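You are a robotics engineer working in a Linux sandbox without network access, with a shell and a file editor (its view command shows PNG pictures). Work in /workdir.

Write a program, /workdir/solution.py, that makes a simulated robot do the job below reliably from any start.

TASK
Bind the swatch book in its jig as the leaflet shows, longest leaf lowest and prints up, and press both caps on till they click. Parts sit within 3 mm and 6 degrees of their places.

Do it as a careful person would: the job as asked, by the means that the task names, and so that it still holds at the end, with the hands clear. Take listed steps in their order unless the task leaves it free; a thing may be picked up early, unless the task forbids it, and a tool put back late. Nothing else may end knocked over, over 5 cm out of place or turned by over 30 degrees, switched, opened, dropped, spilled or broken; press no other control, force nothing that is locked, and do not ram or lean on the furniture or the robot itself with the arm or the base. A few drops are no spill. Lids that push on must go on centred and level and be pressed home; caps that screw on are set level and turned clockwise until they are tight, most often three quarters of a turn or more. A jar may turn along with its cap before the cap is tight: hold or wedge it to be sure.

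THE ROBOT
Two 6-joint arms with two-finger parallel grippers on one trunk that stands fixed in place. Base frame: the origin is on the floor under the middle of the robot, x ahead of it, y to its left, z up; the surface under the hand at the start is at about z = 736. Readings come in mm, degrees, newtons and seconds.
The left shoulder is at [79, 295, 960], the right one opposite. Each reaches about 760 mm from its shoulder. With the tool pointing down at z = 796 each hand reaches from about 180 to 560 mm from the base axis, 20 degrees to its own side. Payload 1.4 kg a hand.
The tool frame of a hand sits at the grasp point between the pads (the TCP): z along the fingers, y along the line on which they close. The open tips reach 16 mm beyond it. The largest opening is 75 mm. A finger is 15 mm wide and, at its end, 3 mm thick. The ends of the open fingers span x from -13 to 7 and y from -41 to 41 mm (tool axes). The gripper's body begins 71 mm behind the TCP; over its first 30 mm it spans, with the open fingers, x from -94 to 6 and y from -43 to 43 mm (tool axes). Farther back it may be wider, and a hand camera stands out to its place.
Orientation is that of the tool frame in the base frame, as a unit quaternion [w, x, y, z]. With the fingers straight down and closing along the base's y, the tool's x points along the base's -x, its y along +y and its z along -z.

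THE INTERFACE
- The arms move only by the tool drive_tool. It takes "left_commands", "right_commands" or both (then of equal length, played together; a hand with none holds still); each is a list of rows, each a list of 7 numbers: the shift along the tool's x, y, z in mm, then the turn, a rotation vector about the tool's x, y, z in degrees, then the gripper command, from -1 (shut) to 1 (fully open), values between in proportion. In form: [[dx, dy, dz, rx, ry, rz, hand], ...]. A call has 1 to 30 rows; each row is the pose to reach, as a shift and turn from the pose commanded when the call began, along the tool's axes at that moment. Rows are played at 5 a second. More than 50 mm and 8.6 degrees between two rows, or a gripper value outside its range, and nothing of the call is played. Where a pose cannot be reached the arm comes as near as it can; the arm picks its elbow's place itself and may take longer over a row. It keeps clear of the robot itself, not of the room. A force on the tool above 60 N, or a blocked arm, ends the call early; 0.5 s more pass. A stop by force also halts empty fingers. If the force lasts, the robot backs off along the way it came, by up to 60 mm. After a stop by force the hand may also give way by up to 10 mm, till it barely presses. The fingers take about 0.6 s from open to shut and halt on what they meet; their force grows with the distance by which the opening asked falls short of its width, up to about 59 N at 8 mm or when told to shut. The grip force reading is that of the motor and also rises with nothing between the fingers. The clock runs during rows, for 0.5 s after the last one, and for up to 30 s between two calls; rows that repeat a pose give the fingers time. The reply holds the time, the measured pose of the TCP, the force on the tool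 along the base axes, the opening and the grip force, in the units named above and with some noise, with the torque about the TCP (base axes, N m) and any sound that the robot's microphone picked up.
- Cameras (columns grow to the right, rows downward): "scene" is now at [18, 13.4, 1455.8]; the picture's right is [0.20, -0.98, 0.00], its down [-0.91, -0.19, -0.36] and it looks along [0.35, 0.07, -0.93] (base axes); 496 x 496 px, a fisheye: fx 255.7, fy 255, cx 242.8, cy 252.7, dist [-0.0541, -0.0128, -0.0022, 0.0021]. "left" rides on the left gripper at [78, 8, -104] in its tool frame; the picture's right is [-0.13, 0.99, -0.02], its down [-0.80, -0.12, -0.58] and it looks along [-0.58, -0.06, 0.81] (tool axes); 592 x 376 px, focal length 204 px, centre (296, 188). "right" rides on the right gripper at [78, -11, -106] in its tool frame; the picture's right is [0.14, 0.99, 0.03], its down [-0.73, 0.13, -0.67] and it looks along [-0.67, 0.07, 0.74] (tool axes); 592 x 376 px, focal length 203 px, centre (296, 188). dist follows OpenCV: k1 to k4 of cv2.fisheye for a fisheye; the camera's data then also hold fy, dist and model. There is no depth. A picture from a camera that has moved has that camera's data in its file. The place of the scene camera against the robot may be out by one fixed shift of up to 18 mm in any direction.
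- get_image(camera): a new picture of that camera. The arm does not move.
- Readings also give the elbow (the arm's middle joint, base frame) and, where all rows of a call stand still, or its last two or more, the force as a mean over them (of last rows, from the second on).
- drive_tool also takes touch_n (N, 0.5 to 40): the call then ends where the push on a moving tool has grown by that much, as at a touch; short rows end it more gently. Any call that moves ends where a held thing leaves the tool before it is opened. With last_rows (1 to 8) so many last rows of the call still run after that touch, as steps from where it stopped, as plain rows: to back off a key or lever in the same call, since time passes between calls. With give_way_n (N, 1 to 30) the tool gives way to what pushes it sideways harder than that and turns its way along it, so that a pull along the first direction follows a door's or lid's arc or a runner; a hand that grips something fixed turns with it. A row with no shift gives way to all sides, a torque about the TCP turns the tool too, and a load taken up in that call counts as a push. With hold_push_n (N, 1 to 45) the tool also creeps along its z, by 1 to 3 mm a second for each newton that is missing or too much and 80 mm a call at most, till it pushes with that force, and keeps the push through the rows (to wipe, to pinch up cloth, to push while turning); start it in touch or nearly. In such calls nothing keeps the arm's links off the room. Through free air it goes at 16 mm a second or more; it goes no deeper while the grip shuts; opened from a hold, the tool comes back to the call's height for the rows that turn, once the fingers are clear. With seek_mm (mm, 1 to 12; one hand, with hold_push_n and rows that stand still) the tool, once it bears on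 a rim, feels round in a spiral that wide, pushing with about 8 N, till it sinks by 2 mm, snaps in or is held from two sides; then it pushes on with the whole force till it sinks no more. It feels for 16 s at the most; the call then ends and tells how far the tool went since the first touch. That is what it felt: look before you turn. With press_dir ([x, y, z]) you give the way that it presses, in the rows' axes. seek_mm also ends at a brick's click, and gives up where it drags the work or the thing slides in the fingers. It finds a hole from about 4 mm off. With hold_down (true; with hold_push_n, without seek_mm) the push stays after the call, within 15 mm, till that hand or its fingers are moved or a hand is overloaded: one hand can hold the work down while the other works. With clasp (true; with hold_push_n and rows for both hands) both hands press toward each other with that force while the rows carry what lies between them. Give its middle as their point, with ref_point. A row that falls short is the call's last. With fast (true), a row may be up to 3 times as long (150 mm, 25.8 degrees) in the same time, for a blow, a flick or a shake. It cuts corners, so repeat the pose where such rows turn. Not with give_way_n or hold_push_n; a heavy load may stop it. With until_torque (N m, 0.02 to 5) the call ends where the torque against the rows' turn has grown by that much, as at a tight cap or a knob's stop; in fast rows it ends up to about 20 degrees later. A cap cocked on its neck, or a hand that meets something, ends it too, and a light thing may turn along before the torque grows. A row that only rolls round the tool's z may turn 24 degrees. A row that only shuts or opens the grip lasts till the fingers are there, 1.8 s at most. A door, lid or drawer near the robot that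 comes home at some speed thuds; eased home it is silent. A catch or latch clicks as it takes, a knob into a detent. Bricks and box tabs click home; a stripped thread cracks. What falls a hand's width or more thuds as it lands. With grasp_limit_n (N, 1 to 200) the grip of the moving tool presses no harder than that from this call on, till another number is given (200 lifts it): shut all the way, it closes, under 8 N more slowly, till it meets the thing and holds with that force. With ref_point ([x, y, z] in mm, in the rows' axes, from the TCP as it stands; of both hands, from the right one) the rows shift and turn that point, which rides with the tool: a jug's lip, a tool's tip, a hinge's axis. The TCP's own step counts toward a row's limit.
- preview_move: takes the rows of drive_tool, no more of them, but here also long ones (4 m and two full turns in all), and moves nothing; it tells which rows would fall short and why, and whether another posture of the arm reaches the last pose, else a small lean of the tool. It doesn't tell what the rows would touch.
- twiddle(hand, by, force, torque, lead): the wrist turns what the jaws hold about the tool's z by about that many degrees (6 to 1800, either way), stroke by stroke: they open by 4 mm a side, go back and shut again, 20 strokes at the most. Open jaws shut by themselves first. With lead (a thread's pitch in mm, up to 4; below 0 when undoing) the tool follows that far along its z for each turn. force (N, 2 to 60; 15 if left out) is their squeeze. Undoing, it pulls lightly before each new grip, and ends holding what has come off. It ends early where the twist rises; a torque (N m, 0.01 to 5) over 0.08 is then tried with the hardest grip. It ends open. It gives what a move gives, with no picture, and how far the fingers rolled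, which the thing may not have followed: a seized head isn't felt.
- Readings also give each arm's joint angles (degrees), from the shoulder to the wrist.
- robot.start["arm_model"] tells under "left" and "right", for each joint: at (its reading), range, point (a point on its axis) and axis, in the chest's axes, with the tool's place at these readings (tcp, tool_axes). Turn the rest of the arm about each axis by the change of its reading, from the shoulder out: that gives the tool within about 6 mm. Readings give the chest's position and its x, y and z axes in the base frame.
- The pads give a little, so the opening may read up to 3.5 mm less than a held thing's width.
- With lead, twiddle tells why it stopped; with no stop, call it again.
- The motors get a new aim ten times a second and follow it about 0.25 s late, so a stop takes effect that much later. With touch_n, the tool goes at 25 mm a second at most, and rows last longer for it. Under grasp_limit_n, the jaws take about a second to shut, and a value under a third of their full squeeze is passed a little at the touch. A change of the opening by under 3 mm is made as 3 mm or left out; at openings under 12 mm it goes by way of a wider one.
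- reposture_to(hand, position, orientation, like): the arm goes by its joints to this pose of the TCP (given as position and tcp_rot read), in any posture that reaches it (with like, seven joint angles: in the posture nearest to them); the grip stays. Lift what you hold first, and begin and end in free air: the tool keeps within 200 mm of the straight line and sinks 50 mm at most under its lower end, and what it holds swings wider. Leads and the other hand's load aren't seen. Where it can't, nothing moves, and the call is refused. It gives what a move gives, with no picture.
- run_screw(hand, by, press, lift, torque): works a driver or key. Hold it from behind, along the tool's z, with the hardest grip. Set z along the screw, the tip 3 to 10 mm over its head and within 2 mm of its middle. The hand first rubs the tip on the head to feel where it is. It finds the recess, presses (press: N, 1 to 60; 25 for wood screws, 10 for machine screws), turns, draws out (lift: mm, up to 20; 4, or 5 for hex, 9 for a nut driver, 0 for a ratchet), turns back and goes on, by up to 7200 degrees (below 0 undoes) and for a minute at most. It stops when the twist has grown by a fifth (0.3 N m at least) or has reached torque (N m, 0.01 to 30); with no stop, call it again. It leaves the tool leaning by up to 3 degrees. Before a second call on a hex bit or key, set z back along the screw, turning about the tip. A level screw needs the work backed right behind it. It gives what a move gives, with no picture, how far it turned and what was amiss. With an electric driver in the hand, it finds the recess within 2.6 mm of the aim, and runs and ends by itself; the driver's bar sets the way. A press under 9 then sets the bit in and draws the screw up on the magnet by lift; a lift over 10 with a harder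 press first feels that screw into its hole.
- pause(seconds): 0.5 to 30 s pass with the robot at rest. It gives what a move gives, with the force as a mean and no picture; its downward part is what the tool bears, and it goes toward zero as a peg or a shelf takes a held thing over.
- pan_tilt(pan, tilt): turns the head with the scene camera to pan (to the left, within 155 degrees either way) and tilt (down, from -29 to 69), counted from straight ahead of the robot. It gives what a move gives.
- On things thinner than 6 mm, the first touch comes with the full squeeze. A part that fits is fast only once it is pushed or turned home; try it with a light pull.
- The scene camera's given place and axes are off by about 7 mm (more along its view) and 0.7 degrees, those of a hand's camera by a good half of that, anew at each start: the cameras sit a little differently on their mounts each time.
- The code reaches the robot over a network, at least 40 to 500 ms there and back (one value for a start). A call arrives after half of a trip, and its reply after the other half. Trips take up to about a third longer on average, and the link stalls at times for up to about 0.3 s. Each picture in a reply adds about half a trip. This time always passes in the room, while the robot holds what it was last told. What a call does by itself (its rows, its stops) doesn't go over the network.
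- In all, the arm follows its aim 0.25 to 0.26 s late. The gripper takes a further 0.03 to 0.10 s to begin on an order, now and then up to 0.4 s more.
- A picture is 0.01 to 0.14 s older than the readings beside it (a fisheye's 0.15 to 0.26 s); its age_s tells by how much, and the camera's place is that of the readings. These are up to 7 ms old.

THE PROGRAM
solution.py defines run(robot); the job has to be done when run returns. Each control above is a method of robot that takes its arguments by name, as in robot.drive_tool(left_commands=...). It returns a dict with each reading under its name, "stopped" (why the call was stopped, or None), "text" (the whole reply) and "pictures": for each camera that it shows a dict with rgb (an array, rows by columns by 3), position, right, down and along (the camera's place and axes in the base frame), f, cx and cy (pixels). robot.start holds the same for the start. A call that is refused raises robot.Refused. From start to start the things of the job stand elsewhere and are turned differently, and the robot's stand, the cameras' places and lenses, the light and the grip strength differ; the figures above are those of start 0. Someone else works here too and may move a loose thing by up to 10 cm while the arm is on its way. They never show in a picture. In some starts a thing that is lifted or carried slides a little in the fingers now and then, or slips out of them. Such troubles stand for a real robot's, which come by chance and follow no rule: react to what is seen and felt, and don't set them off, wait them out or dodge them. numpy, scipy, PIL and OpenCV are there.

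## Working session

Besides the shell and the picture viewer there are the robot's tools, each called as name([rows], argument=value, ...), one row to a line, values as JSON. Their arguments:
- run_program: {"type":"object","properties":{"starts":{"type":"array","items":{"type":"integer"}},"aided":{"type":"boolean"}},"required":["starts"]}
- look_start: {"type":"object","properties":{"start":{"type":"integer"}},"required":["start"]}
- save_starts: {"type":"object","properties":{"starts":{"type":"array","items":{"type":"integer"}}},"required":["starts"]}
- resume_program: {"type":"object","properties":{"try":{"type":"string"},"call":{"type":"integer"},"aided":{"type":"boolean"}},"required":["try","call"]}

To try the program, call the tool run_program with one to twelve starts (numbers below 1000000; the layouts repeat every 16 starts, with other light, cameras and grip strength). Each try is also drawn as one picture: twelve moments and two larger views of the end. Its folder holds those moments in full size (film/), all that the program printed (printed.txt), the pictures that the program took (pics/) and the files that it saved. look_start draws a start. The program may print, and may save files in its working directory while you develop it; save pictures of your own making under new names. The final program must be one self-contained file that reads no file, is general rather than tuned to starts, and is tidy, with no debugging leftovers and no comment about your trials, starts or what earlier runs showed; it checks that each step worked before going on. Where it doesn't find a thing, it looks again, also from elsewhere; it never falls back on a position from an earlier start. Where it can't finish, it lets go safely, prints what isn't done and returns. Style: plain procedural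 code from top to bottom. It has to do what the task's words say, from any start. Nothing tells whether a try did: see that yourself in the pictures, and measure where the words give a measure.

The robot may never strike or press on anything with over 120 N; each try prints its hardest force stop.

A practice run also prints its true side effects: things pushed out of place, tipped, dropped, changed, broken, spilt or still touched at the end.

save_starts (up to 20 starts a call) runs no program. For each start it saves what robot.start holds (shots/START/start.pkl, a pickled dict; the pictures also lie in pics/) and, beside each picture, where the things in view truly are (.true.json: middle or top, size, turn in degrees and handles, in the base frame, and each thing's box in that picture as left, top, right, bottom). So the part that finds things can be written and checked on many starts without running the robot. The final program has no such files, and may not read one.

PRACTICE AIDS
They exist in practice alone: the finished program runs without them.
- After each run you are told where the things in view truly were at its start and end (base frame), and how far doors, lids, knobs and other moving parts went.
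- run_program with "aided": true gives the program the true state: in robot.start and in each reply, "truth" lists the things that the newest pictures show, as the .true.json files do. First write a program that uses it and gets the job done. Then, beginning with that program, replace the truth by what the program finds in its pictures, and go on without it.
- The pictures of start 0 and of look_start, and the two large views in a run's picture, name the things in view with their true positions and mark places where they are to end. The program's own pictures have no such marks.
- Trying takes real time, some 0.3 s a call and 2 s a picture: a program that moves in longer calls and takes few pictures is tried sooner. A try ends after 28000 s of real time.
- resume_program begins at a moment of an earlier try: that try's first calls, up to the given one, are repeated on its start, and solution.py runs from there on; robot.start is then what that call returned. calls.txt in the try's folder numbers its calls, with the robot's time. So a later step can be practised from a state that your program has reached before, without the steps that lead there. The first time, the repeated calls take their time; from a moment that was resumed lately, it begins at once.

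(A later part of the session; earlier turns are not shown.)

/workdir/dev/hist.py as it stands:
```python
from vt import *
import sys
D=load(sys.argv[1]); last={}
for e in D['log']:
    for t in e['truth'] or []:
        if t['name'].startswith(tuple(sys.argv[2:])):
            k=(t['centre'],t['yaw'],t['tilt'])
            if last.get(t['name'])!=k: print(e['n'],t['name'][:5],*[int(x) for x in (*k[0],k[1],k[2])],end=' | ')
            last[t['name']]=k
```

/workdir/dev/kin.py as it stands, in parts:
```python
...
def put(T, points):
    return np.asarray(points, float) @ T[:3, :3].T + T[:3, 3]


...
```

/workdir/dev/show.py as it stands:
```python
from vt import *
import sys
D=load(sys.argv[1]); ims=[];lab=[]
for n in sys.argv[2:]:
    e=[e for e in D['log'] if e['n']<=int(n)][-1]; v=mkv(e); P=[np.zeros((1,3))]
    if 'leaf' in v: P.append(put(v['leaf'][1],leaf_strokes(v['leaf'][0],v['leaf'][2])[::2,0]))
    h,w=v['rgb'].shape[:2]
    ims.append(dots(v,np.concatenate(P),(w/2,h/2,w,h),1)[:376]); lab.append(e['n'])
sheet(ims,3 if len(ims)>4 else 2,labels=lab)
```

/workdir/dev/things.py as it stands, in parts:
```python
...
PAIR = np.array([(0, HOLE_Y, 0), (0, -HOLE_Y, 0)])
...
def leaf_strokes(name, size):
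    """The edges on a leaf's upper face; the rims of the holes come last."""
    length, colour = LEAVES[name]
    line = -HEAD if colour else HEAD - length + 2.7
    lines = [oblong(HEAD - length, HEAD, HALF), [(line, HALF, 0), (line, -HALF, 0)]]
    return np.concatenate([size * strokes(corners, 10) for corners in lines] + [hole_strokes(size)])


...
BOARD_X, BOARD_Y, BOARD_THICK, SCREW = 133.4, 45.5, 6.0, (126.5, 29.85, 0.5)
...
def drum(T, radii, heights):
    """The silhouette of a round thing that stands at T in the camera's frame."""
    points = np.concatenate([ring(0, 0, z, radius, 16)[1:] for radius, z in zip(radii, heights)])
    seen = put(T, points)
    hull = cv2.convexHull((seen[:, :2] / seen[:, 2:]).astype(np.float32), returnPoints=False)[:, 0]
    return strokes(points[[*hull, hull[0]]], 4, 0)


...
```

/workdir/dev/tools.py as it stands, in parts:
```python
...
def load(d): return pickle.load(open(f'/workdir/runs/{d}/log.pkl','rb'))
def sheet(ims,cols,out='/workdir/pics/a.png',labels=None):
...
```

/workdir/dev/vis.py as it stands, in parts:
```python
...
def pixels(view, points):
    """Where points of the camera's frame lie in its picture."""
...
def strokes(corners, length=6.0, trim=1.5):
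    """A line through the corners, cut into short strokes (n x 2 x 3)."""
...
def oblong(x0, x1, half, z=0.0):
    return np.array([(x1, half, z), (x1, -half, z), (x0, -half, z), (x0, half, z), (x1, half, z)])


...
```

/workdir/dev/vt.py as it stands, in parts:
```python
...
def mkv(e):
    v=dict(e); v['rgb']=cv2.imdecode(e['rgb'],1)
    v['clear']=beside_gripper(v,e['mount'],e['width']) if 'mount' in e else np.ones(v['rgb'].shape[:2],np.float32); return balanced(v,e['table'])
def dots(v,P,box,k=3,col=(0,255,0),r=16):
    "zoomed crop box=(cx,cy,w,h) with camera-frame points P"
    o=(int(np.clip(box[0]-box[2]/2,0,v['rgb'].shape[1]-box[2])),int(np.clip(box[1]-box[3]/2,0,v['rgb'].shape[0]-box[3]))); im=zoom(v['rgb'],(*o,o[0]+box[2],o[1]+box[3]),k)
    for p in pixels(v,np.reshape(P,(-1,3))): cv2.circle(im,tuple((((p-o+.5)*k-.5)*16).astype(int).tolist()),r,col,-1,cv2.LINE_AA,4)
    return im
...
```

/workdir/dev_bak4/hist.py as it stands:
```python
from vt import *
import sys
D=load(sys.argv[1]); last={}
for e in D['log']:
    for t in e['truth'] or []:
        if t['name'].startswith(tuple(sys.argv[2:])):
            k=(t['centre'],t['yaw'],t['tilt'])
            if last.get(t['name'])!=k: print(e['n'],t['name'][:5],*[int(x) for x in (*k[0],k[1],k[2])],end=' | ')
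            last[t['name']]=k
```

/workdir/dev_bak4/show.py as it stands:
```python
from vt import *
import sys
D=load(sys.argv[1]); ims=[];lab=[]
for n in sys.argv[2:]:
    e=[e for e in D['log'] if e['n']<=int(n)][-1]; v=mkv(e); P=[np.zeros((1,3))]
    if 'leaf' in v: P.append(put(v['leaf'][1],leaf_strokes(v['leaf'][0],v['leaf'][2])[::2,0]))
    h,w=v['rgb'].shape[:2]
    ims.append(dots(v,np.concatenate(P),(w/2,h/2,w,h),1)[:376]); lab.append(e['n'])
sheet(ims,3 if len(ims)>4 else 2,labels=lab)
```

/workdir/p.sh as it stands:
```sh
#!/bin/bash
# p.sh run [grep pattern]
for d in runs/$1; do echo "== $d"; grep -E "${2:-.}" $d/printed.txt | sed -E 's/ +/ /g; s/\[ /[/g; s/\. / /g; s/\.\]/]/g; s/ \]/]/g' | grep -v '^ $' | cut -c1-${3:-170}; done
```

run_program(starts=[1,4], aided=true)

```text
start 1: the program ran to its end; ended at 1360 s after 644 calls; force stops 0; side effects: none; picture: runs/021_start1/film.png
truly, at the start (base frame, mm): floral swatch leaf middle [445.0, 367.0, 772.0], turned -82.0 degrees; striped swatch leaf middle [531.0, -214.0, 771.0], turned 94.0 degrees; spotted swatch leaf middle [536.0, 379.0, 772.0], turned -82.0 degrees; zigzag swatch leaf middle [354.0, 354.0, 772.0], turned -82.0 degrees; title cover middle [616.0, -205.0, 771.0], turned 96.0 degrees; post cap middle [529.0, 51.0, 755.0], turned 79.0 degrees; post cap middle [348.0, -33.0, 755.0], turned -95.0 degrees; long leaf rest middle [445.0, 367.0, 759.0], turned -82.0 degrees; short leaf rest middle [574.0, -211.0, 759.0], turned -86.0 degrees
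truly, at the end (base frame, mm): floral swatch leaf middle [465.0, 87.0, 761.0], turned -85.0 degrees; striped swatch leaf middle [464.0, 103.0, 765.0], turned -85.0 degrees; spotted swatch leaf middle [461.0, 120.0, 769.0], turned -85.0 degrees; zigzag swatch leaf middle [459.0, 137.0, 772.0], turned -85.0 degrees; title cover middle [459.0, 154.0, 776.0], turned -86.0 degrees; post cap middle [444.0, 175.0, 785.0], turned 59.0 degrees; post cap middle [470.0, 178.0, 785.0], turned -117.0 degrees; long leaf rest middle [445.0, 367.0, 759.0], turned -82.0 degrees

start 4: the program ran to its end; ended at 1393 s after 632 calls; force stops 0; side effects: none; picture: runs/021_start4/film.png
truly, at the start (base frame, mm): floral swatch leaf middle [495.0, 236.0, 767.0], turned -95.0 degrees; striped swatch leaf middle [393.0, -297.0, 768.0], turned 93.0 degrees; spotted swatch leaf middle [590.0, 228.0, 767.0], turned -95.0 degrees; zigzag swatch leaf middle [394.0, 226.0, 767.0], turned -91.0 degrees; title cover middle [482.0, -295.0, 768.0], turned -87.0 degrees; post cap middle [417.0, -444.0, 752.0], turned 65.0 degrees; post cap middle [551.0, -132.0, 752.0], turned -157.0 degrees; short leaf rest middle [439.0, -295.0, 755.0], turned -87.0 degrees; long leaf rest middle [495.0, 236.0, 755.0], turned -95.0 degrees
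truly, at the end (base frame, mm): floral swatch leaf middle [487.0, -2.0, 762.0], turned -90.0 degrees; striped swatch leaf middle [486.0, 16.0, 766.0], turned -91.0 degrees; spotted swatch leaf middle [487.0, 34.0, 770.0], turned -91.0 degrees; zigzag swatch leaf middle [487.0, 52.0, 774.0], turned -91.0 degrees; title cover middle [487.0, 70.0, 778.0], turned -91.0 degrees; post cap middle [502.0, 95.0, 788.0], turned 56.0 degrees; post cap middle [473.0, 95.0, 788.0], turned -158.0 degrees; short leaf rest middle [439.0, -295.0, 755.0], turned -87.0 degrees; long leaf rest middle [498.0, 236.0, 755.0], turned -95.0 degrees
```

```bash
cd /workdir; ./p.sh '021_start1' 'SETBACK|REPLY|bound|entered|tips|high|take|press|DONE|CHECK|Error|quality|plan|cover' 130
```

```text
== runs/021_start1
#4 REPLY ['taken']
#27 cover [94.8 -0.1 0 0 0 -0.1] 0.964 0.804
#29 tips [90.85 -1.1] 0.75 [0, 1]
#29 CHECKPOINT floral leaf
#38 take left [-32.7 0 11 179.3 0 15.7] 0.952 [438.7 456.4 773.4 0.8 -1 98.3]
#43 high -3.17 0 0
#48 high 3.23 0 2
#53 high 0.514 0 0.5
#59 tips [93.53 0.43] 0.958 [1]
#81 entered [0.3 -1 -4.2 -0 -0.2 -0] False
#86 bound floral leaf 0.888 [-0.1 -1.7 -0.4 0.7 -0 -0.3] 0.951
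#86 CHECKPOINT striped leaf
#99 take right [-77.3 0 10.8 178.5 0 23.5] 0.965 [543.6 -289.2 777.1 -2 -0.8 -85.6]
#107 high 0.321 0 0
#124 take left [-31.4 0 11.2 179.8 0 7.9] 0.965 [324.9 163.1 754.5 1 -0.5 110]
#129 high 1.55 1.57 0
#134 tips [93.89 -0.51] 0.724 [0, 1]
#147 entered [-0.1 0.2 0.2 -0.1 -1.6 -0.1] False
#150 tips [94.43 -0.67] 0.369 [0, 1]
#167 entered [-0.2 -1.2 0.2 0.3 -1.7 -0.1] False
#170 tips [91.24 -1.26] 0.543 [0, 1]
#188 entered [-0.9 -0.1 -2.5 -1.1 -1 -0.2] False
#190 entered [-0.5 -0.1 -7.3 -1.3 -1.1 -0.2] True
#195 bound striped leaf 0.893 [-0.5 -0.2 0.2 0.2 -0.3 -0.1] 0.949
#195 CHECKPOINT spotted leaf
#204 take left [-32.7 0 11.1 179.3 0 15.7] 1 [534.3 436.9 776.7 0.4 -1 98.4]
#209 high 2.54 0 0
#214 high 1.95 0 -1.5
#234 high 1.85 0 -2.87
#234 SETBACK the fingers did not get into place
#239 take left [-45.4 0 10.4 177.3 0 31.3] 0.986 [535.4 434.1 776.9 0.7 -0.7 98]
#250 high 1.25 0 0
#256 tips [93.33 -0.69] 0.681 [1]
#288 entered [-0.6 -0.4 -4.4 0.4 -1.1 -0.1] False
#293 bound spotted leaf 0.78 [-0.5 0.3 0.7 -0.5 1.8 0.2] 0.949
#293 CHECKPOINT zigzag leaf
#302 take left [-32.7 0 11.1 179.3 0 15.7] 1 [355.8 393.9 774.7 0.5 -0.2 98.1]
#307 high -1.11 0 0
#313 tips [93.67 -0.44] 0.647 [1]
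#333 entered [-0.5 -0.2 -4.9 0.1 0.8 -0.5] False
#338 bound zigzag leaf 0.833 [0.1 0 0.8 0.5 -0.6 -0.3] 0.949
#338 CHECKPOINT title cover
#341 scene title cover [(0.58, array([633., -232])), (0.35, array([541., -5])), (0.34, array([541., 20])), (0.33, array([315., -49
#345 found title cover 1 [626.3 -230.5 775.4 -0.8 -0.4 -83.6]
#353 take right [-21.9 -3.3 5.6 -167.8 -0.8 7.3] 1 [622.9 -225.8 779.6 -0.2 -0.5 -83.1]
#358 high -2.96 0 0
#378 high 7.7 0 2
#381 SETBACK the fingers did not get into place
title cover: the fingers did not get into place
#383 found title cover 1 [626.8 -227.8 776.7 -0.7 -0.5 -83.1]
#392 take right [-21.9 -3.3 5.6 -167.8 -0.8 7.3] 0.983 [622.4 -225.2 779.9 -0.2 -0.5 -83]
#400 high -2.63 0 0
#408 high 1.37 0 1.84
#423 found title cover 1 [359.5 96.1 755.5 -0.5 0.3 109.3]
#426 take left [-31.4 0 11.2 179.8 0 7.9] 1 [359.4 93.8 754.6 -0.3 0.2 109.3]
#431 high 1.08 1.57 0
#437 tips [92.21 -0.72] 0.588 [1]
#452 entered [0.2 -0.5 -4.9 -0.6 -0.1 0.2] False
#457 bound title cover 0.9 [0.2 -0.1 0.9 -0.4 -1 -0.4] 0.949
#466 CHECKPOINT 0
#472 plan left [353 -38.8 774.4 -129.9 -109 -17.1] [454.9 169 812.3 -83.3 -144.3 -11] True
#478 cap quality 0
#478 SETBACK not where it was expected
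#492 plan left [536.6 48.2 771.6 14.4 164.4 -1.9] [374.5 75.3 774 14.4 164.4 -1.9] False
#501 high 0.355 -3.69 0
#512 plan left [376.2 75.8 772.5 -56.7 -155.7 -7.5] [454.9 169 812.3 -83.3 -144.3 -11] True
#523 high 0.217 -2.91 0
#530 tips [91.18 -0.81] 0.547 [0, 1]
#544 entered [-2.1 -1.4 -0.9 -0.7 -0.2 -0.1] False
#546 entered [-1.6 -1.4 -1.1 -0.9 -0.5 -0.1] True
#549 tips [91.34 -0.87] 0.406 [0, 1]
#563 entered [-0.2 -0.3 -5.1 -1.3 -1.9 -0.2] False
#565 press 8 [-1.9, 0.7, 6.2] [-0.3 -0.3 -7.5 -1.2 -2.5 -0.1] [-0.2 0.1 22.8]
#567 press 16 [-3.3, 1.9, 13.6] [-0.3 -0.2 -7.7 -1.2 -3 -0.1] [-0.2 0.1 22.8]
#569 press 24 [-4.5, 1.2, 21.7] [-0.1 -0 -8 -1.1 -3.1 -0.1] [-0.2 0.1 22.9]
#571 press 32 [-3.3, 2.6, 29.4] [0.2 0.4 -8.4 -1 -3.1 -0.1] [-0.4 0.1 23.1]
#572 REPLY ['heard: snap']
#573 press 40 [-2.3, 0.5, 36.4] [-0.1 0.1 -9.1 -0.5 -3.6 -0.1] [-0.4 0.1 23.1]
#576 CHECKPOINT 1
#582 plan left [313.8 37 772.3 -70.2 -150.6 -9.2] [480.9 171 812.3 -95.9 -137 -12.6] True
#590 high -0.332 -2.91 0
#597 tips [91.94 -0.58] 0.625 [0, 1]
#617 entered [-1.3 0.5 -3.4 -0.5 1 -0.3] False
#619 entered [-0.8 0.2 -7.3 -0.6 0 -0.4] True
#621 press 8 [-7.3, 3.1, 6.5] [-0.7 0.3 -7.2 -0.6 -0.3 -0.4] [-0.9 -0 19.6]
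#623 press 16 [-0.1, -0.1, 14.7] [-0.7 0.2 -7.5 -0.4 -0.4 -0.4] [-0.8 0.1 19.6]
#625 press 24 [-3.8, 2.5, 23.4] [-0.6 0.4 -7.6 -0.4 -0.5 -0.4] [-0.8 0.1 19.6]
#627 press 32 [-2.6, 0.4, 30.9] [-0.6 0.4 -8.1 -0 -0.6 -0.4] [-0.8 0 19.6]
#628 REPLY ['heard: snap']
#629 press 40 [1.7, -1.9, 36.6] [-0.6 -0 -9.1 0.2 -0.8 -0.4] [-0.8 0.1 19.6]
#644 DONE
```

```bash
cd /workdir && ./p.sh '021_start4' 'SETBACK|REPLY|bound|entered|tips|high|take|press|DONE|CHECK|Error|quality|plan| cover \[' 110
```

```text
== runs/021_start4
#4 REPLY ['taken']
#27 cover [95.6 -0.2 4 0 0 -0.1] 1.02 0.977
#29 tips [95.96 -1.7] 0.667 [0, 1]
#29 CHECKPOINT floral leaf
#39 take left [-40 0 11 180 0 0] 0.939 [504.1 337.3 772.7 0.7 0.4 85.3]
#44 high 0.647 0 0
#50 tips [96.16 -0.06] 0.5 [0, 1]
#86 entered [3.9 6.1 -19.9 1.8 3.2 0] False
#91 bound floral leaf 0.933 [-2 -0.7 1.2 0.2 0 0.5] 1.02
#91 CHECKPOINT striped leaf
#105 take right [-84.2 0 10.1 177.3 0 31.3] 0.953 [399.5 -376.3 774.1 -1.9 -1 -87.2]
#113 high -0.283 0 0
#130 take left [-40 0 11 180 0 0] 0.894 [378.3 -2.6 754.4 0.5 -0 89.1]
#135 high 1.38 0.7 0
#141 tips [94.46 -0.53] 0.688 [0, 1]
#152 entered [3.5 4.8 -12.9 0.7 -0.4 -0.1] False
#157 bound striped leaf 0.9 [2 1.6 1.8 -0.6 -0.2 -0] 1.02
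#157 CHECKPOINT spotted leaf
#173 take left [-60.9 1.1 9 176 0 0] 0.944 [595.3 293.9 773.9 0.2 -0.4 85.5]
#178 high 0.854 0 0
#197 take left [-40 0 11 180 0 0] 0.86 [378.2 61.2 751.4 -0.3 0.6 88.7]
#208 high 1.77 0.7 0
#213 high 1.28 0.7 -1.24
#219 tips [96.81 1.34] 0.605 [0, 1]
#236 entered [1.5 1.5 -7.4 1.6 -1 -0.2] False
#241 bound spotted leaf 0.808 [1.4 1.5 1.5 -0.9 1.3 1.4] 1.02
#241 CHECKPOINT zigzag leaf
#251 take left [-40 0 11 180 0 0] 0.934 [397.3 272.2 772.2 0 -0.7 88.7]
#256 high 1 0 0
#262 tips [98.42 3.09] 0.472 [0, 1]
#275 entered [-0.1 0.7 -4.7 0.8 2.2 0.1] False
#280 bound zigzag leaf 0.9 [-0.1 -1.2 1.4 -0.2 -0.4 0.4] 1.02
#280 CHECKPOINT title cover
#284 scene title cover [(0.89, array([487., -273])), (0.49, array([377., -415])), (0.49, array([448., -452])),
#294 take right [-32.7 0 10.8 179.3 0 15.7] 0.85 [484.2 -266.2 773.7 0.2 0.2 93.6]
#299 high -0.399 0 0
#315 take left [-40 0 11 180 0 0] 0.961 [359.5 18.8 753.6 -0.7 0.4 103.8]
#320 high 1.25 0.7 0
#326 tips [98.46 2.12] 0.515 [0, 1]
#354 entered [2 1.7 -10.7 0.2 -0.2 0.2] False
#359 bound title cover 0.967 [0.3 -0.9 2 -0.3 -1.1 0] 1.02
#373 CHECKPOINT 0
#383 plan right [553.5 -126.9 764.1 -28.7 162.7 3.8] [390.4 -3.4 772.9 -28.7 162.7 3.8] False
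#395 high 2.78 -3.69 0
#400 high 0.706 -3.69 -1.5
#411 plan left [390.6 -1.9 769.4 14.4 -164.4 1.9] [473.6 91.2 817.6 -129.9 -109 -17.1] True
#422 high -3.03 -2.91 0
#430 high -2.77 -2.91 2
#444 high 4.24 -2.91 3.94
#449 high 3.96 -2.91 2.44
#449 SETBACK the fingers did not get into place
#454 plan left [387.1 -6.5 769.3 -129.9 -109 -17.1] [473.6 91.2 817.6 -129.9 -109 -17.1] True
#465 high 1.76 -2.91 0
#473 high 1.23 -2.91 -1.23
#480 tips [98.68 1.29] 0.5 [0, 1]
#505 entered [-0 -0.9 -3.2 0.1 0.4 0.1] False
#507 entered [0.4 0 -8.4 0.3 -0.4 0.1] True
#509 press 8 [-1.8, 2.0, 8.5] [0.4 -0.1 -8.5 0.4 -0.5 0.1] [-1.7 -0.1 22.6]
#511 press 16 [-4.7, 4.6, 15.3] [0.4 -0 -8.6 0.5 -0.6 0.1] [-1.7 -0.1 22.5]
#513 press 24 [-5.1, 3.7, 23.9] [0.4 -0.1 -8.7 0.7 -0.8 0.1] [-1.6 -0.1 22.5]
#515 press 32 [4.7, -4.1, 30.8] [0.4 -0.3 -8.7 1 -0.8 0.1] [-1.6 -0.1 22.5]
#516 REPLY ['heard: snap']
#517 press 40 [1.9, -1.3, 37.5] [0.2 -0.7 -9.5 1.2 -0.7 0.1] [-1.6 -0.1 22.5]
#520 CHECKPOINT 1
#527 plan right [423.8 -441.4 767.4 -30.4 -172.4 -1.3] [395.5 -2.5 773.3 -30.4 -172.4 -1.3] False
#535 high -0.731 -4.63 0
#546 plan left [391.9 -9.3 770 -129.9 -109 -17.1] [502.4 91.1 817.6 -139.6 -97.8 -18.4] True
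#557 high 3.61 -2.91 0
#565 high -2.87 -2.91 -1.5
#582 high 0.121 -2.91 0.5
#589 tips [99.39 0.63] 0.656 [0, 1]
#602 entered [-0.2 0 -5 -0.1 -0.2 0] False
#604 press 8 [-2.3, 1.7, 6.0] [-1.3 1.3 -10.5 0.5 -0.1 0] [-0.5 -0.1 22]
#606 press 16 [0.7, -0.5, 14.2] [-1.3 1.3 -10.6 0.5 -0.5 0] [-0.5 -0.1 22]
#608 press 24 [-1.2, -0.4, 22.4] [-1.3 1.2 -10.9 0.6 -0.9 0] [-0.5 -0 22]
#610 press 32 [-0.9, 1.2, 29.0] [-1.3 0.8 -11.7 1.5 -1.2 0] [-0.5 -0 22.1]
#611 REPLY ['heard: snap']
#612 press 40 [-1.3, 2.3, 34.9] [-1.1 0.5 -13 1.7 -1.7 0.1] [-0.5 -0 22.1]
#632 DONE
```

```bash
cd /workdir && ./p.sh '021_start4' 'calib|mount|hover|entered|over|high|held' 100 | awk 'NR<50 || NR>75' | cut -c1-70 | paste - - | head -70; cd dev; python3 hist.py 021_start4 back; python3 show.py 021_start4 50 84 86 150 152 157
```

```text
== runs/021_start4	#14 mount 1 [1.48 2.18 -4.24]
#25 mount 1 [0.53 -0.41 5.07]	#25 calib [-0.04 0 -0.88 0.88 -1.4 0.92 0.99 -0.54 -0.14 -0.57 1.14 -1
#27 cover [95.6 -0.2 4 0 0 -0.1] 1.02 0.977	#42 over [-0.6 -0.1 -0.5 0.2 0.3 -0.1]
#44 high 0.647 0 0	#47 held [0.9 0.2 1 -0.5 -0.9 0.2]
#64 hover [-1.8 -2.9 6.4 -0.8 1 -0] taps 11	#69 hover [2 0.8 -4.6 0.3 2.4 -0.2] taps 4
#78 hover [-0.4 2.4 -5.5 0.7 1.9 -0] taps 8	#84 hover [2.9 3.6 -10.4 1.2 2.3 0] taps 5
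#86 entered [3.9 6.1 -19.9 1.8 3.2 0] False	#108 over [1.2 1.7 3.5 -0.5 0.9 0.1]
#111 over [-1.5 0.9 0.5 -0.4 -0 -0.4]	#113 high -0.283 0 0
#116 held [0.2 -0 1.1 -0 -0.4 -0]	#133 over [1.2 -1.1 -0.2 0.3 0.5 0]
#135 high 1.38 0.7 0	#138 held [-0.5 0.2 -1.3 -0.4 0.2 0.1]
#146 hover [-2.7 -3.5 2 -0.3 0.8 -0.2] taps 2	#149 hover [0.7 1.9 -3.3 0.4 0 0.1] taps 2
#150 hover [1.7 2.8 -8.3 0.4 -0.9 0.1] taps 0	#152 entered [3.5 4.8 -12.9 0.7 -0.4 -0.1] False
#176 over [0.5 1.2 -4.9 -0.5 0.1 0]	#178 high 0.854 0 0
#181 held [-0.4 0.5 1.6 -0.3 -0.1 -0.1]	#200 over [1.6 -2.2 3.4 0.7 0.4 0.3]
#203 over [1.6 -1.8 0.5 0.8 0.3 -0.2]	#206 over [0.2 -0.3 0.6 0.2 0.3 -0]
#208 high 1.77 0.7 0	#211 over [1 -1.2 2.1 0.5 0.1 0]
#213 high 1.28 0.7 -1.24	#216 held [0.4 0.3 -1 -0.5 -0.1 0.3]
#225 hover [-1.3 -0.7 5.4 -1.2 -0.8 -0.2] taps 3	#233 hover [-0.9 -1.1 4 -0.1 -0.9 -0.9] taps 7
#234 hover [1.5 1.7 -6.2 1.6 -1.4 -0.2] taps 0	#236 entered [1.5 1.5 -7.4 1.6 -1 -0.2] False
#254 over [1 0.8 0.1 0.3 -0 0.1]	#256 high 1 0 0
#259 held [-1.6 0.5 -0.9 -0.3 0.3 0.6]	#271 hover [-2 -1.4 8.3 -0.3 0.8 -0.2] taps 6
#273 hover [0.6 -2.6 5.8 0.2 1.6 -0.2] taps 1	#275 entered [-0.1 0.7 -4.7 0.8 2.2 0.1] False
#280 CHECKPOINT title cover	#284 scene title cover [(0.89, array([487., -273])), (0.49, array([377
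#287 found title cover 0.917 [482.1 -266 775 -0.1 0.1 93.5]	#297 over [-1 0.5 -2.5 -0.2 0 -0]
#299 high -0.399 0 0	#444 high 4.24 -2.91 3.94
#447 over [1.2 1.1 1.7 -0.4 0.3 0.1]	#449 high 3.96 -2.91 2.44
#463 over [0.3 0.8 -1.3 0.1 -0.3 0.1]	#465 high 1.76 -2.91 0
#468 over [0.7 -2.3 1.9 0.7 0.3 0.1]	#471 over [-2 -0.8 2.9 0 -0.3 -0]
#473 high 1.23 -2.91 -1.23	#477 held cap [-1.5 -0.2 22.3 -178.3 -0 -24.5]
#486 hover [-0.2 -3.2 8.8 -1 0.2 0.1] taps 3	#491 hover [0.1 -3.7 9 -1 -0.2 0.1] taps 4
#494 hover [-1.7 -2.5 8 -0.7 0.4 0.1] taps 2	#503 hover [-3 -2.5 7.7 -0.6 1.2 0.1] taps 8
#505 entered [-0 -0.9 -3.2 0.1 0.4 0.1] False	#507 entered [0.4 0 -8.4 0.3 -0.4 0.1] True
#533 over [-1.5 1.1 0.6 -0 -0.4 0.1]	#535 high -0.731 -4.63 0
#539 held cap [-0.5 0 20.7 -179.8 0.3 -7.8]	#555 over [-0.4 -0.2 1 0.4 -0.1 0.1]
#557 high 3.61 -2.91 0	#560 over [1.5 -1.5 5 0.6 0.6 -0.1]
#563 over [0.1 1.1 -1.5 -0.4 -0.3 0.1]	#565 high -2.87 -2.91 -1.5
#568 over [0.8 -2.4 -1.4 0.5 0.2 -0]	#571 over [1.7 -2.4 2.1 0.6 0.5 0.2]
#574 over [2 -2.5 3.5 1 0.7 -0]	#577 over [-3.6 3.2 -5.2 -0.8 -0.9 -0.1]
#580 over [0.7 -0.3 0.3 0.2 0.1 0.1]	#582 high 0.121 -2.91 0.5
#586 held cap [-0.3 -0.3 21.5 -178.1 0.2 -24.2]	#596 hover [-1.1 -2 7.5 -0.9 0.7 -0] taps 4
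#599 hover [-0.2 -2.9 7.1 -1.3 -0.4 -0] taps 2	#600 hover [-0.7 -2.4 6.4 -1.1 -0.2 -0] taps 0
#602 entered [-0.2 0 -5 -0.1 -0.2 0] False	
8 back  488 -7 772 -91 0 | 65 back  488 -5 772 -91 0 | 70 back  487 -7 772 -90 0 | 79 back  486 -4 772 -90 0 | 86 back  484 -3 772 -89 0 | 91 back  488 -9 772 -91 0 | 147 back  488 -9 772 -90 0 | 150 back  487 -7 772 -90 0 | 152 back  486 -6 772 -90 0 | 157 back  487 -7 772 -90 0 | 222 back  487 -4 772 -90 0 | 234 back  486 -4 772 -90 0 | 280 back  487 -5 772 -90 0 | 337 back  487 -3 772 -90 0 | 345 back  484 -3 772 -89 0 | 350 back  484 -2 772 -89 0 | 354 back  485 -2 772 -90 0 | 359 back  486 -4 772 -91 0 | 507 back  487 -4 772 -91 0 | 530 back  487 -3 772 -91 0 | 604 back  486 -4 772 -91 0 | 
```

```bash
cd /workdir && ./p.sh '021_start1' 'hover|entered|over|high' 100 | grep -v cover | cut -c1-60 | paste - - - | head -50; cd dev; python3 hist.py 021_start1 back; python3 - <<'P'
from vt import *
for d in '021_start1','021_start4','019_start10':
    D=load(d); print()
    for a in D['job']['arms']: print(a['hand'],a['trail'].round(1).tolist(),a['kick'][:,3:].round(1).tolist())
D=load('021_start4')
for e in D['log']:
    if e['n'] in (50,53,65,70,79,86,141,144,147,150,152,222,226,234): print(e['n'],e['joints'])
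P
```

```text
== runs/021_start1	#41 over [-1.1 -0.5 0.6 -0.7 0.6 -0.1]	#43 high -3.17 0 0
#46 over [-0.7 -0.9 1.8 -0.3 -0 0]	#48 high 3.23 0 2	#51 over [-0.9 -0.3 0.6 0.5 -0.3 0.5]
#53 high 0.514 0 0.5	#66 hover [-4.6 -4.1 6.8 -0.6 1.2 -0.3] taps 4	#70 hover [-2.1 -3.5 8.2 -0.5 0.4 -0.2] taps 3
#76 hover [-1.6 -3.6 8.5 -0.8 0.3 -0.1] taps 5	#79 hover [-2.4 -2.9 8 -0.4 0.6 -0.2] taps 2	#81 entered [0.3 -1 -4.2 -0 -0.2 -0] False
#102 over [3.2 4 4.5 -1.5 0.9 -0.4]	#105 over [-0.1 0.2 -0.3 0.5 -0.5 0.4]	#107 high 0.321 0 0
#127 over [-0.3 0.3 0.1 0.6 1 0.3]	#129 high 1.55 1.57 0	#139 hover [-4.1 -4.1 6.8 -1 -0.1 0.1] taps 2
#143 hover [-2.2 -3.5 7.7 -0.7 -0.7 -0.1] taps 3	#145 hover [-2.4 -2.8 7.6 -0.5 -0.9 -0.3] taps 1	#147 entered [-0.1 0.2 0.2 -0.1 -1.6 -0.1] False
#156 hover [-5.9 -0.4 4.6 0.7 0.6 -0.4] taps 3	#160 hover [-2.1 -2.8 6.5 0.2 -0.9 -0.2] taps 3	#163 hover [-1.1 -2.8 7.1 0.2 -1.2 -0.1] taps 2
#165 hover [-2.3 -2 6.4 0.2 -1 -0.1] taps 1	#167 entered [-0.2 -1.2 0.2 0.3 -1.7 -0.1] False	#178 hover [-4.7 0.2 5.8 -1.2 0.4 -0.3] taps 5
#181 hover [-2.7 -3.5 7 -2.4 -0.3 -0] taps 2	#185 hover [-3.1 -2.1 6.7 -2.1 -0.4 -0.1] taps 3	#186 hover [-2.7 -2.5 6.9 -2 -0.3 -0.2] taps 0
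#188 entered [-0.9 -0.1 -2.5 -1.1 -1 -0.2] False	#190 entered [-0.5 -0.1 -7.3 -1.3 -1.1 -0.2] True	#207 over [0.8 0.3 -0.2 -0 -0.2 0.1]
#209 high 2.54 0 0	#212 over [-1.4 -1 -0.2 0 0.1 -0]	#214 high 1.95 0 -1.5
#217 over [0.8 -1.7 1.2 -0.3 0 -0.2]	#220 over [-1.3 -1.6 1 0.3 -0 0.2]	#223 over [-0.2 3.3 -3.2 -0.9 -0.1 0.2]
#226 over [-1.1 2.1 -2.2 -0.6 -0.1 -0.1]	#229 over [-1.2 -1.6 1.6 0.5 -0.2 0.3]	#232 over [0.8 0.1 -0.4 -0.2 -0 0]
#234 high 1.85 0 -2.87	#242 over [-2 2 -0.4 0 -0 0.4]	#245 over [-1.8 -2.2 1.8 -0.2 0.1 0.2]
#248 over [-0.1 0.6 0.8 0.2 0.2 0.4]	#250 high 1.25 0 0	#266 hover [-5.2 -3.8 7.1 -0.3 0.6 -0.4] taps 7
#271 hover [-1.5 -3.6 10.1 -1.2 -0.7 -0] taps 4	#274 hover [-3 -3.9 10.7 -1.6 -0.4 -0.1] taps 2	#286 hover [-3.4 -3.6 10.4 -1.5 -0.5 -0.1] taps 11
#288 entered [-0.6 -0.4 -4.4 0.4 -1.1 -0.1] False	#305 over [0 -0.2 2 0.8 -0.2 0.3]	#307 high -1.11 0 0
#321 hover [-6.6 -4.6 8.1 -0.4 2 0] taps 5	#324 hover [-2.5 -4.9 10.6 -0.7 1.2 -0] taps 2	#328 hover [-2.7 -4.3 10.5 -0.9 3.2 0.5] taps 3
#331 hover [-2.9 -3.4 10.1 -0.3 3.2 -0.3] taps 2	#333 entered [-0.5 -0.2 -4.9 0.1 0.8 -0.5] False	#356 over [-1.7 0.9 -8.1 1.1 -0 -0.6]
#358 high -2.96 0 0	#361 over [1.5 -3.1 0 0.3 0.4 0.2]	#364 over [1 3.4 2.5 -0.5 0.3 -0.1]
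#367 over [2 -2.5 4 0.1 0.2 0.2]	#370 over [-0.9 3.2 0.6 -0.2 0.1 -0.1]	#373 over [0.5 -2.3 -1.3 0.4 0.1 0.1]
#376 over [0.5 0.1 -2.8 0.3 0.3 -0.2]	#378 high 7.7 0 2	#381 over [0.3 -1.8 -1.8 0.3 0.2 0.1]
#395 over [-2.2 2.8 -4.7 0.5 -0.1 -0.4]	#398 over [2.7 0.3 5.3 -0.1 0.3 0.5]	#400 high -2.63 0 0
#403 over [-0.1 -2.1 -0.9 -0.1 0 -0.3]	#406 over [-0 0.3 -1.9 0.1 0.1 -0.1]	#408 high 1.37 0 1.84
#429 over [-0.6 0.5 -0.2 -0.1 -0.1 0.2]	#431 high 1.08 1.57 0	#445 hover [-2.4 -1.9 4.9 -0.4 0.6 -0.2] taps 5
#448 hover [-1.8 -2.6 5.2 -0.7 0.4 -0.1] taps 2	#450 hover [-1.9 -1.8 5.1 -0.6 0.5 -0.2] taps 1	#452 entered [0.2 -0.5 -4.9 -0.6 -0.1 0.2] False
#499 over [-2.9 -0.9 -3.1 -0.2 -0.5 -0.2]	#501 high 0.355 -3.69 0	#518 over [1.5 -2.4 2.5 -0.1 0.5 0.1]
#521 over [-0.6 -0.2 0.8 -0.1 -0.3 0.2]	#523 high 0.217 -2.91 0	#537 hover [-1.1 -0.9 5.5 -0.6 -0.3 -0.1] taps 4
#540 hover [-1.7 -2.2 5 -0.9 0.1 0] taps 2	#542 hover [-2.7 -0.9 4.4 -0.6 0.3 -0.1] taps 1	#544 entered [-2.1 -1.4 -0.9 -0.7 -0.2 -0.1] False
#546 entered [-1.6 -1.4 -1.1 -0.9 -0.5 -0.1] True	#560 hover [-6.1 -0.3 7.6 -1 0.5 -0.3] taps 8	#561 hover [-3.4 -2.3 9.7 -2 -0.5 -0.1] taps 0
#563 entered [-0.2 -0.3 -5.1 -1.3 -1.9 -0.2] False	#588 over [0.9 -0.7 2 0.1 0.4 0.2]	#590 high -0.332 -2.91 0
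#602 hover [-3.8 -2.2 10.3 -1.3 0.9 -0.2] taps 2	#605 hover [-3.5 -3.7 10.3 -1.7 1.4 -0.1] taps 2	#610 hover [-2.8 -3.6 10.6 -1.8 1.4 0] taps 4
#615 hover [-3.1 -3.6 10.4 -1.7 1.6 -0.1] taps 4	#617 entered [-1.3 0.5 -3.4 -0.5 1 -0.3] False	#619 entered [-0.8 0.2 -7.3 -0.6 0 -0.4] True
8 back  465 84 770 -85 0 | 170 back  465 85 770 -85 0 | 288 back  465 84 770 -85 0 | 457 back  465 85 770 -85 0 | 
left [[-0.4, -1.8, -0.7, -1.0, -0.8, -0.8], [0.4, 1.4, 1.0, 0.6, 0.7, 0.9]] [[-1.3, -1.7, -1.2], [0.7, 1.3, 1.2]]
right [[-0.4, -1.8, -0.7, -0.7, -0.8, -0.8], [0.4, 1.7, 0.3, 0.6, 1.0, 1.0]] [[-1.1, -1.3, -1.2], [1.0, 1.3, 1.2]]

left [[-0.4, -1.8, -0.7, -0.4, -0.8, -0.8], [0.4, 1.6, 0.1, 0.6, 1.0, 0.7]] [[-0.9, -1.7, -1.5], [1.7, 1.6, 1.5]]
right [[-0.4, -1.8, -0.7, -0.7, -0.8, -0.8], [0.4, 1.6, 0.3, 0.6, 0.8, 0.7]] [[-1.1, -1.3, -1.2], [1.0, 1.3, 1.2]]

left [[-0.4, -1.8, -0.7, -0.4, -0.8, -0.8], [0.4, 1.5, 0.4, 0.6, 0.8, 0.5]] [[-1.3, -1.7, -1.3], [0.7, 1.4, 1.0]]
right [[-0.4, -1.8, -0.7, -0.8, -0.8, -0.8], [0.5, 1.3, 0.8, 0.6, 1.0, 0.9]] [[-2.0, -2.1, -1.5], [0.4, 1.4, 1.2]]
50 [-35.61  78.25  13.75  87.63   2.71  54.87]
53 [-33.63  67.95  37.12  73.76   2.55  56.41]
65 [-33.92  67.81  40.05  71.94   1.88  56.08]
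70 [-33.77  67.77  40.04  71.97   2.85  56.08]
79 [-33.77  67.83  41.45  70.93   2.26  55.88]
86 [-33.87  67.57  44.21  68.56   2.42  55.83]
141 [-35.95  78.85  13.75  88.19   1.21  54.44]
144 [-34.05  70.07  33.92  75.44   1.64  56.  ]
147 [-34.14  69.97  35.37  75.21   1.39  55.67]
150 [-34.19  70.05  36.54  74.29   1.3   55.68]
152 [-34.17  69.75  38.26  73.13   1.32  55.67]
222 [-33.99  66.95  39.39  72.95   1.69  56.22]
226 [-34.1   66.82  39.9   72.39   1.25  55.87]
234 [-34.16  66.78  42.53  70.28   0.92  54.96]
```

```bash
cd /workdir/dev && cat > show.py <<'P'
from vt import *
import sys
D=load(sys.argv[1]); ims=[];lab=[]
for n in sys.argv[2:]:
    z=n.endswith('z'); n=n.rstrip('z')
    e=[e for e in D['log'] if e['n']<=int(n)][-1]; v=mkv(e); P=[np.zeros((1,3))]; c=None
    if 'leaf' in v: P.append(put(v['leaf'][1],leaf_strokes(v['leaf'][0],v['leaf'][2])[::2,0])); c=v['leaf'][1][:3,3]
    if 'cap' in v: T,s=v['cap']; P.append(put(T,drum(T,[8*s]*2,(0,12*s))[:,0])); c=T[:3,3]
    if 'tips' in v: P.append(put(v['tips'][0],v['tips'][1]*PAIR)); c=v['tips'][0][:3,3]
    if 'jig' in v: P.append(put(v['jig'],np.r_[strokes(oblong(-BOARD_X,BOARD_X,BOARD_Y),10)[:,0],oblong(-SCREW[0],*SCREW)]))
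    h,w=v['rgb'].shape[:2]
    ims.append(dots(v,np.concatenate(P),(*pixels(v,c),140,110),3) if z else dots(v,np.concatenate(P),(w/2,h/2,420,376),1)); lab.append(e['n'])
sheet(ims,min(len(ims),3 if len(ims)!=4 else 2),labels=lab)
P
python3 show.py 021_start1 134z 150z 170z 472 475 478
```

```text
(no output)
```

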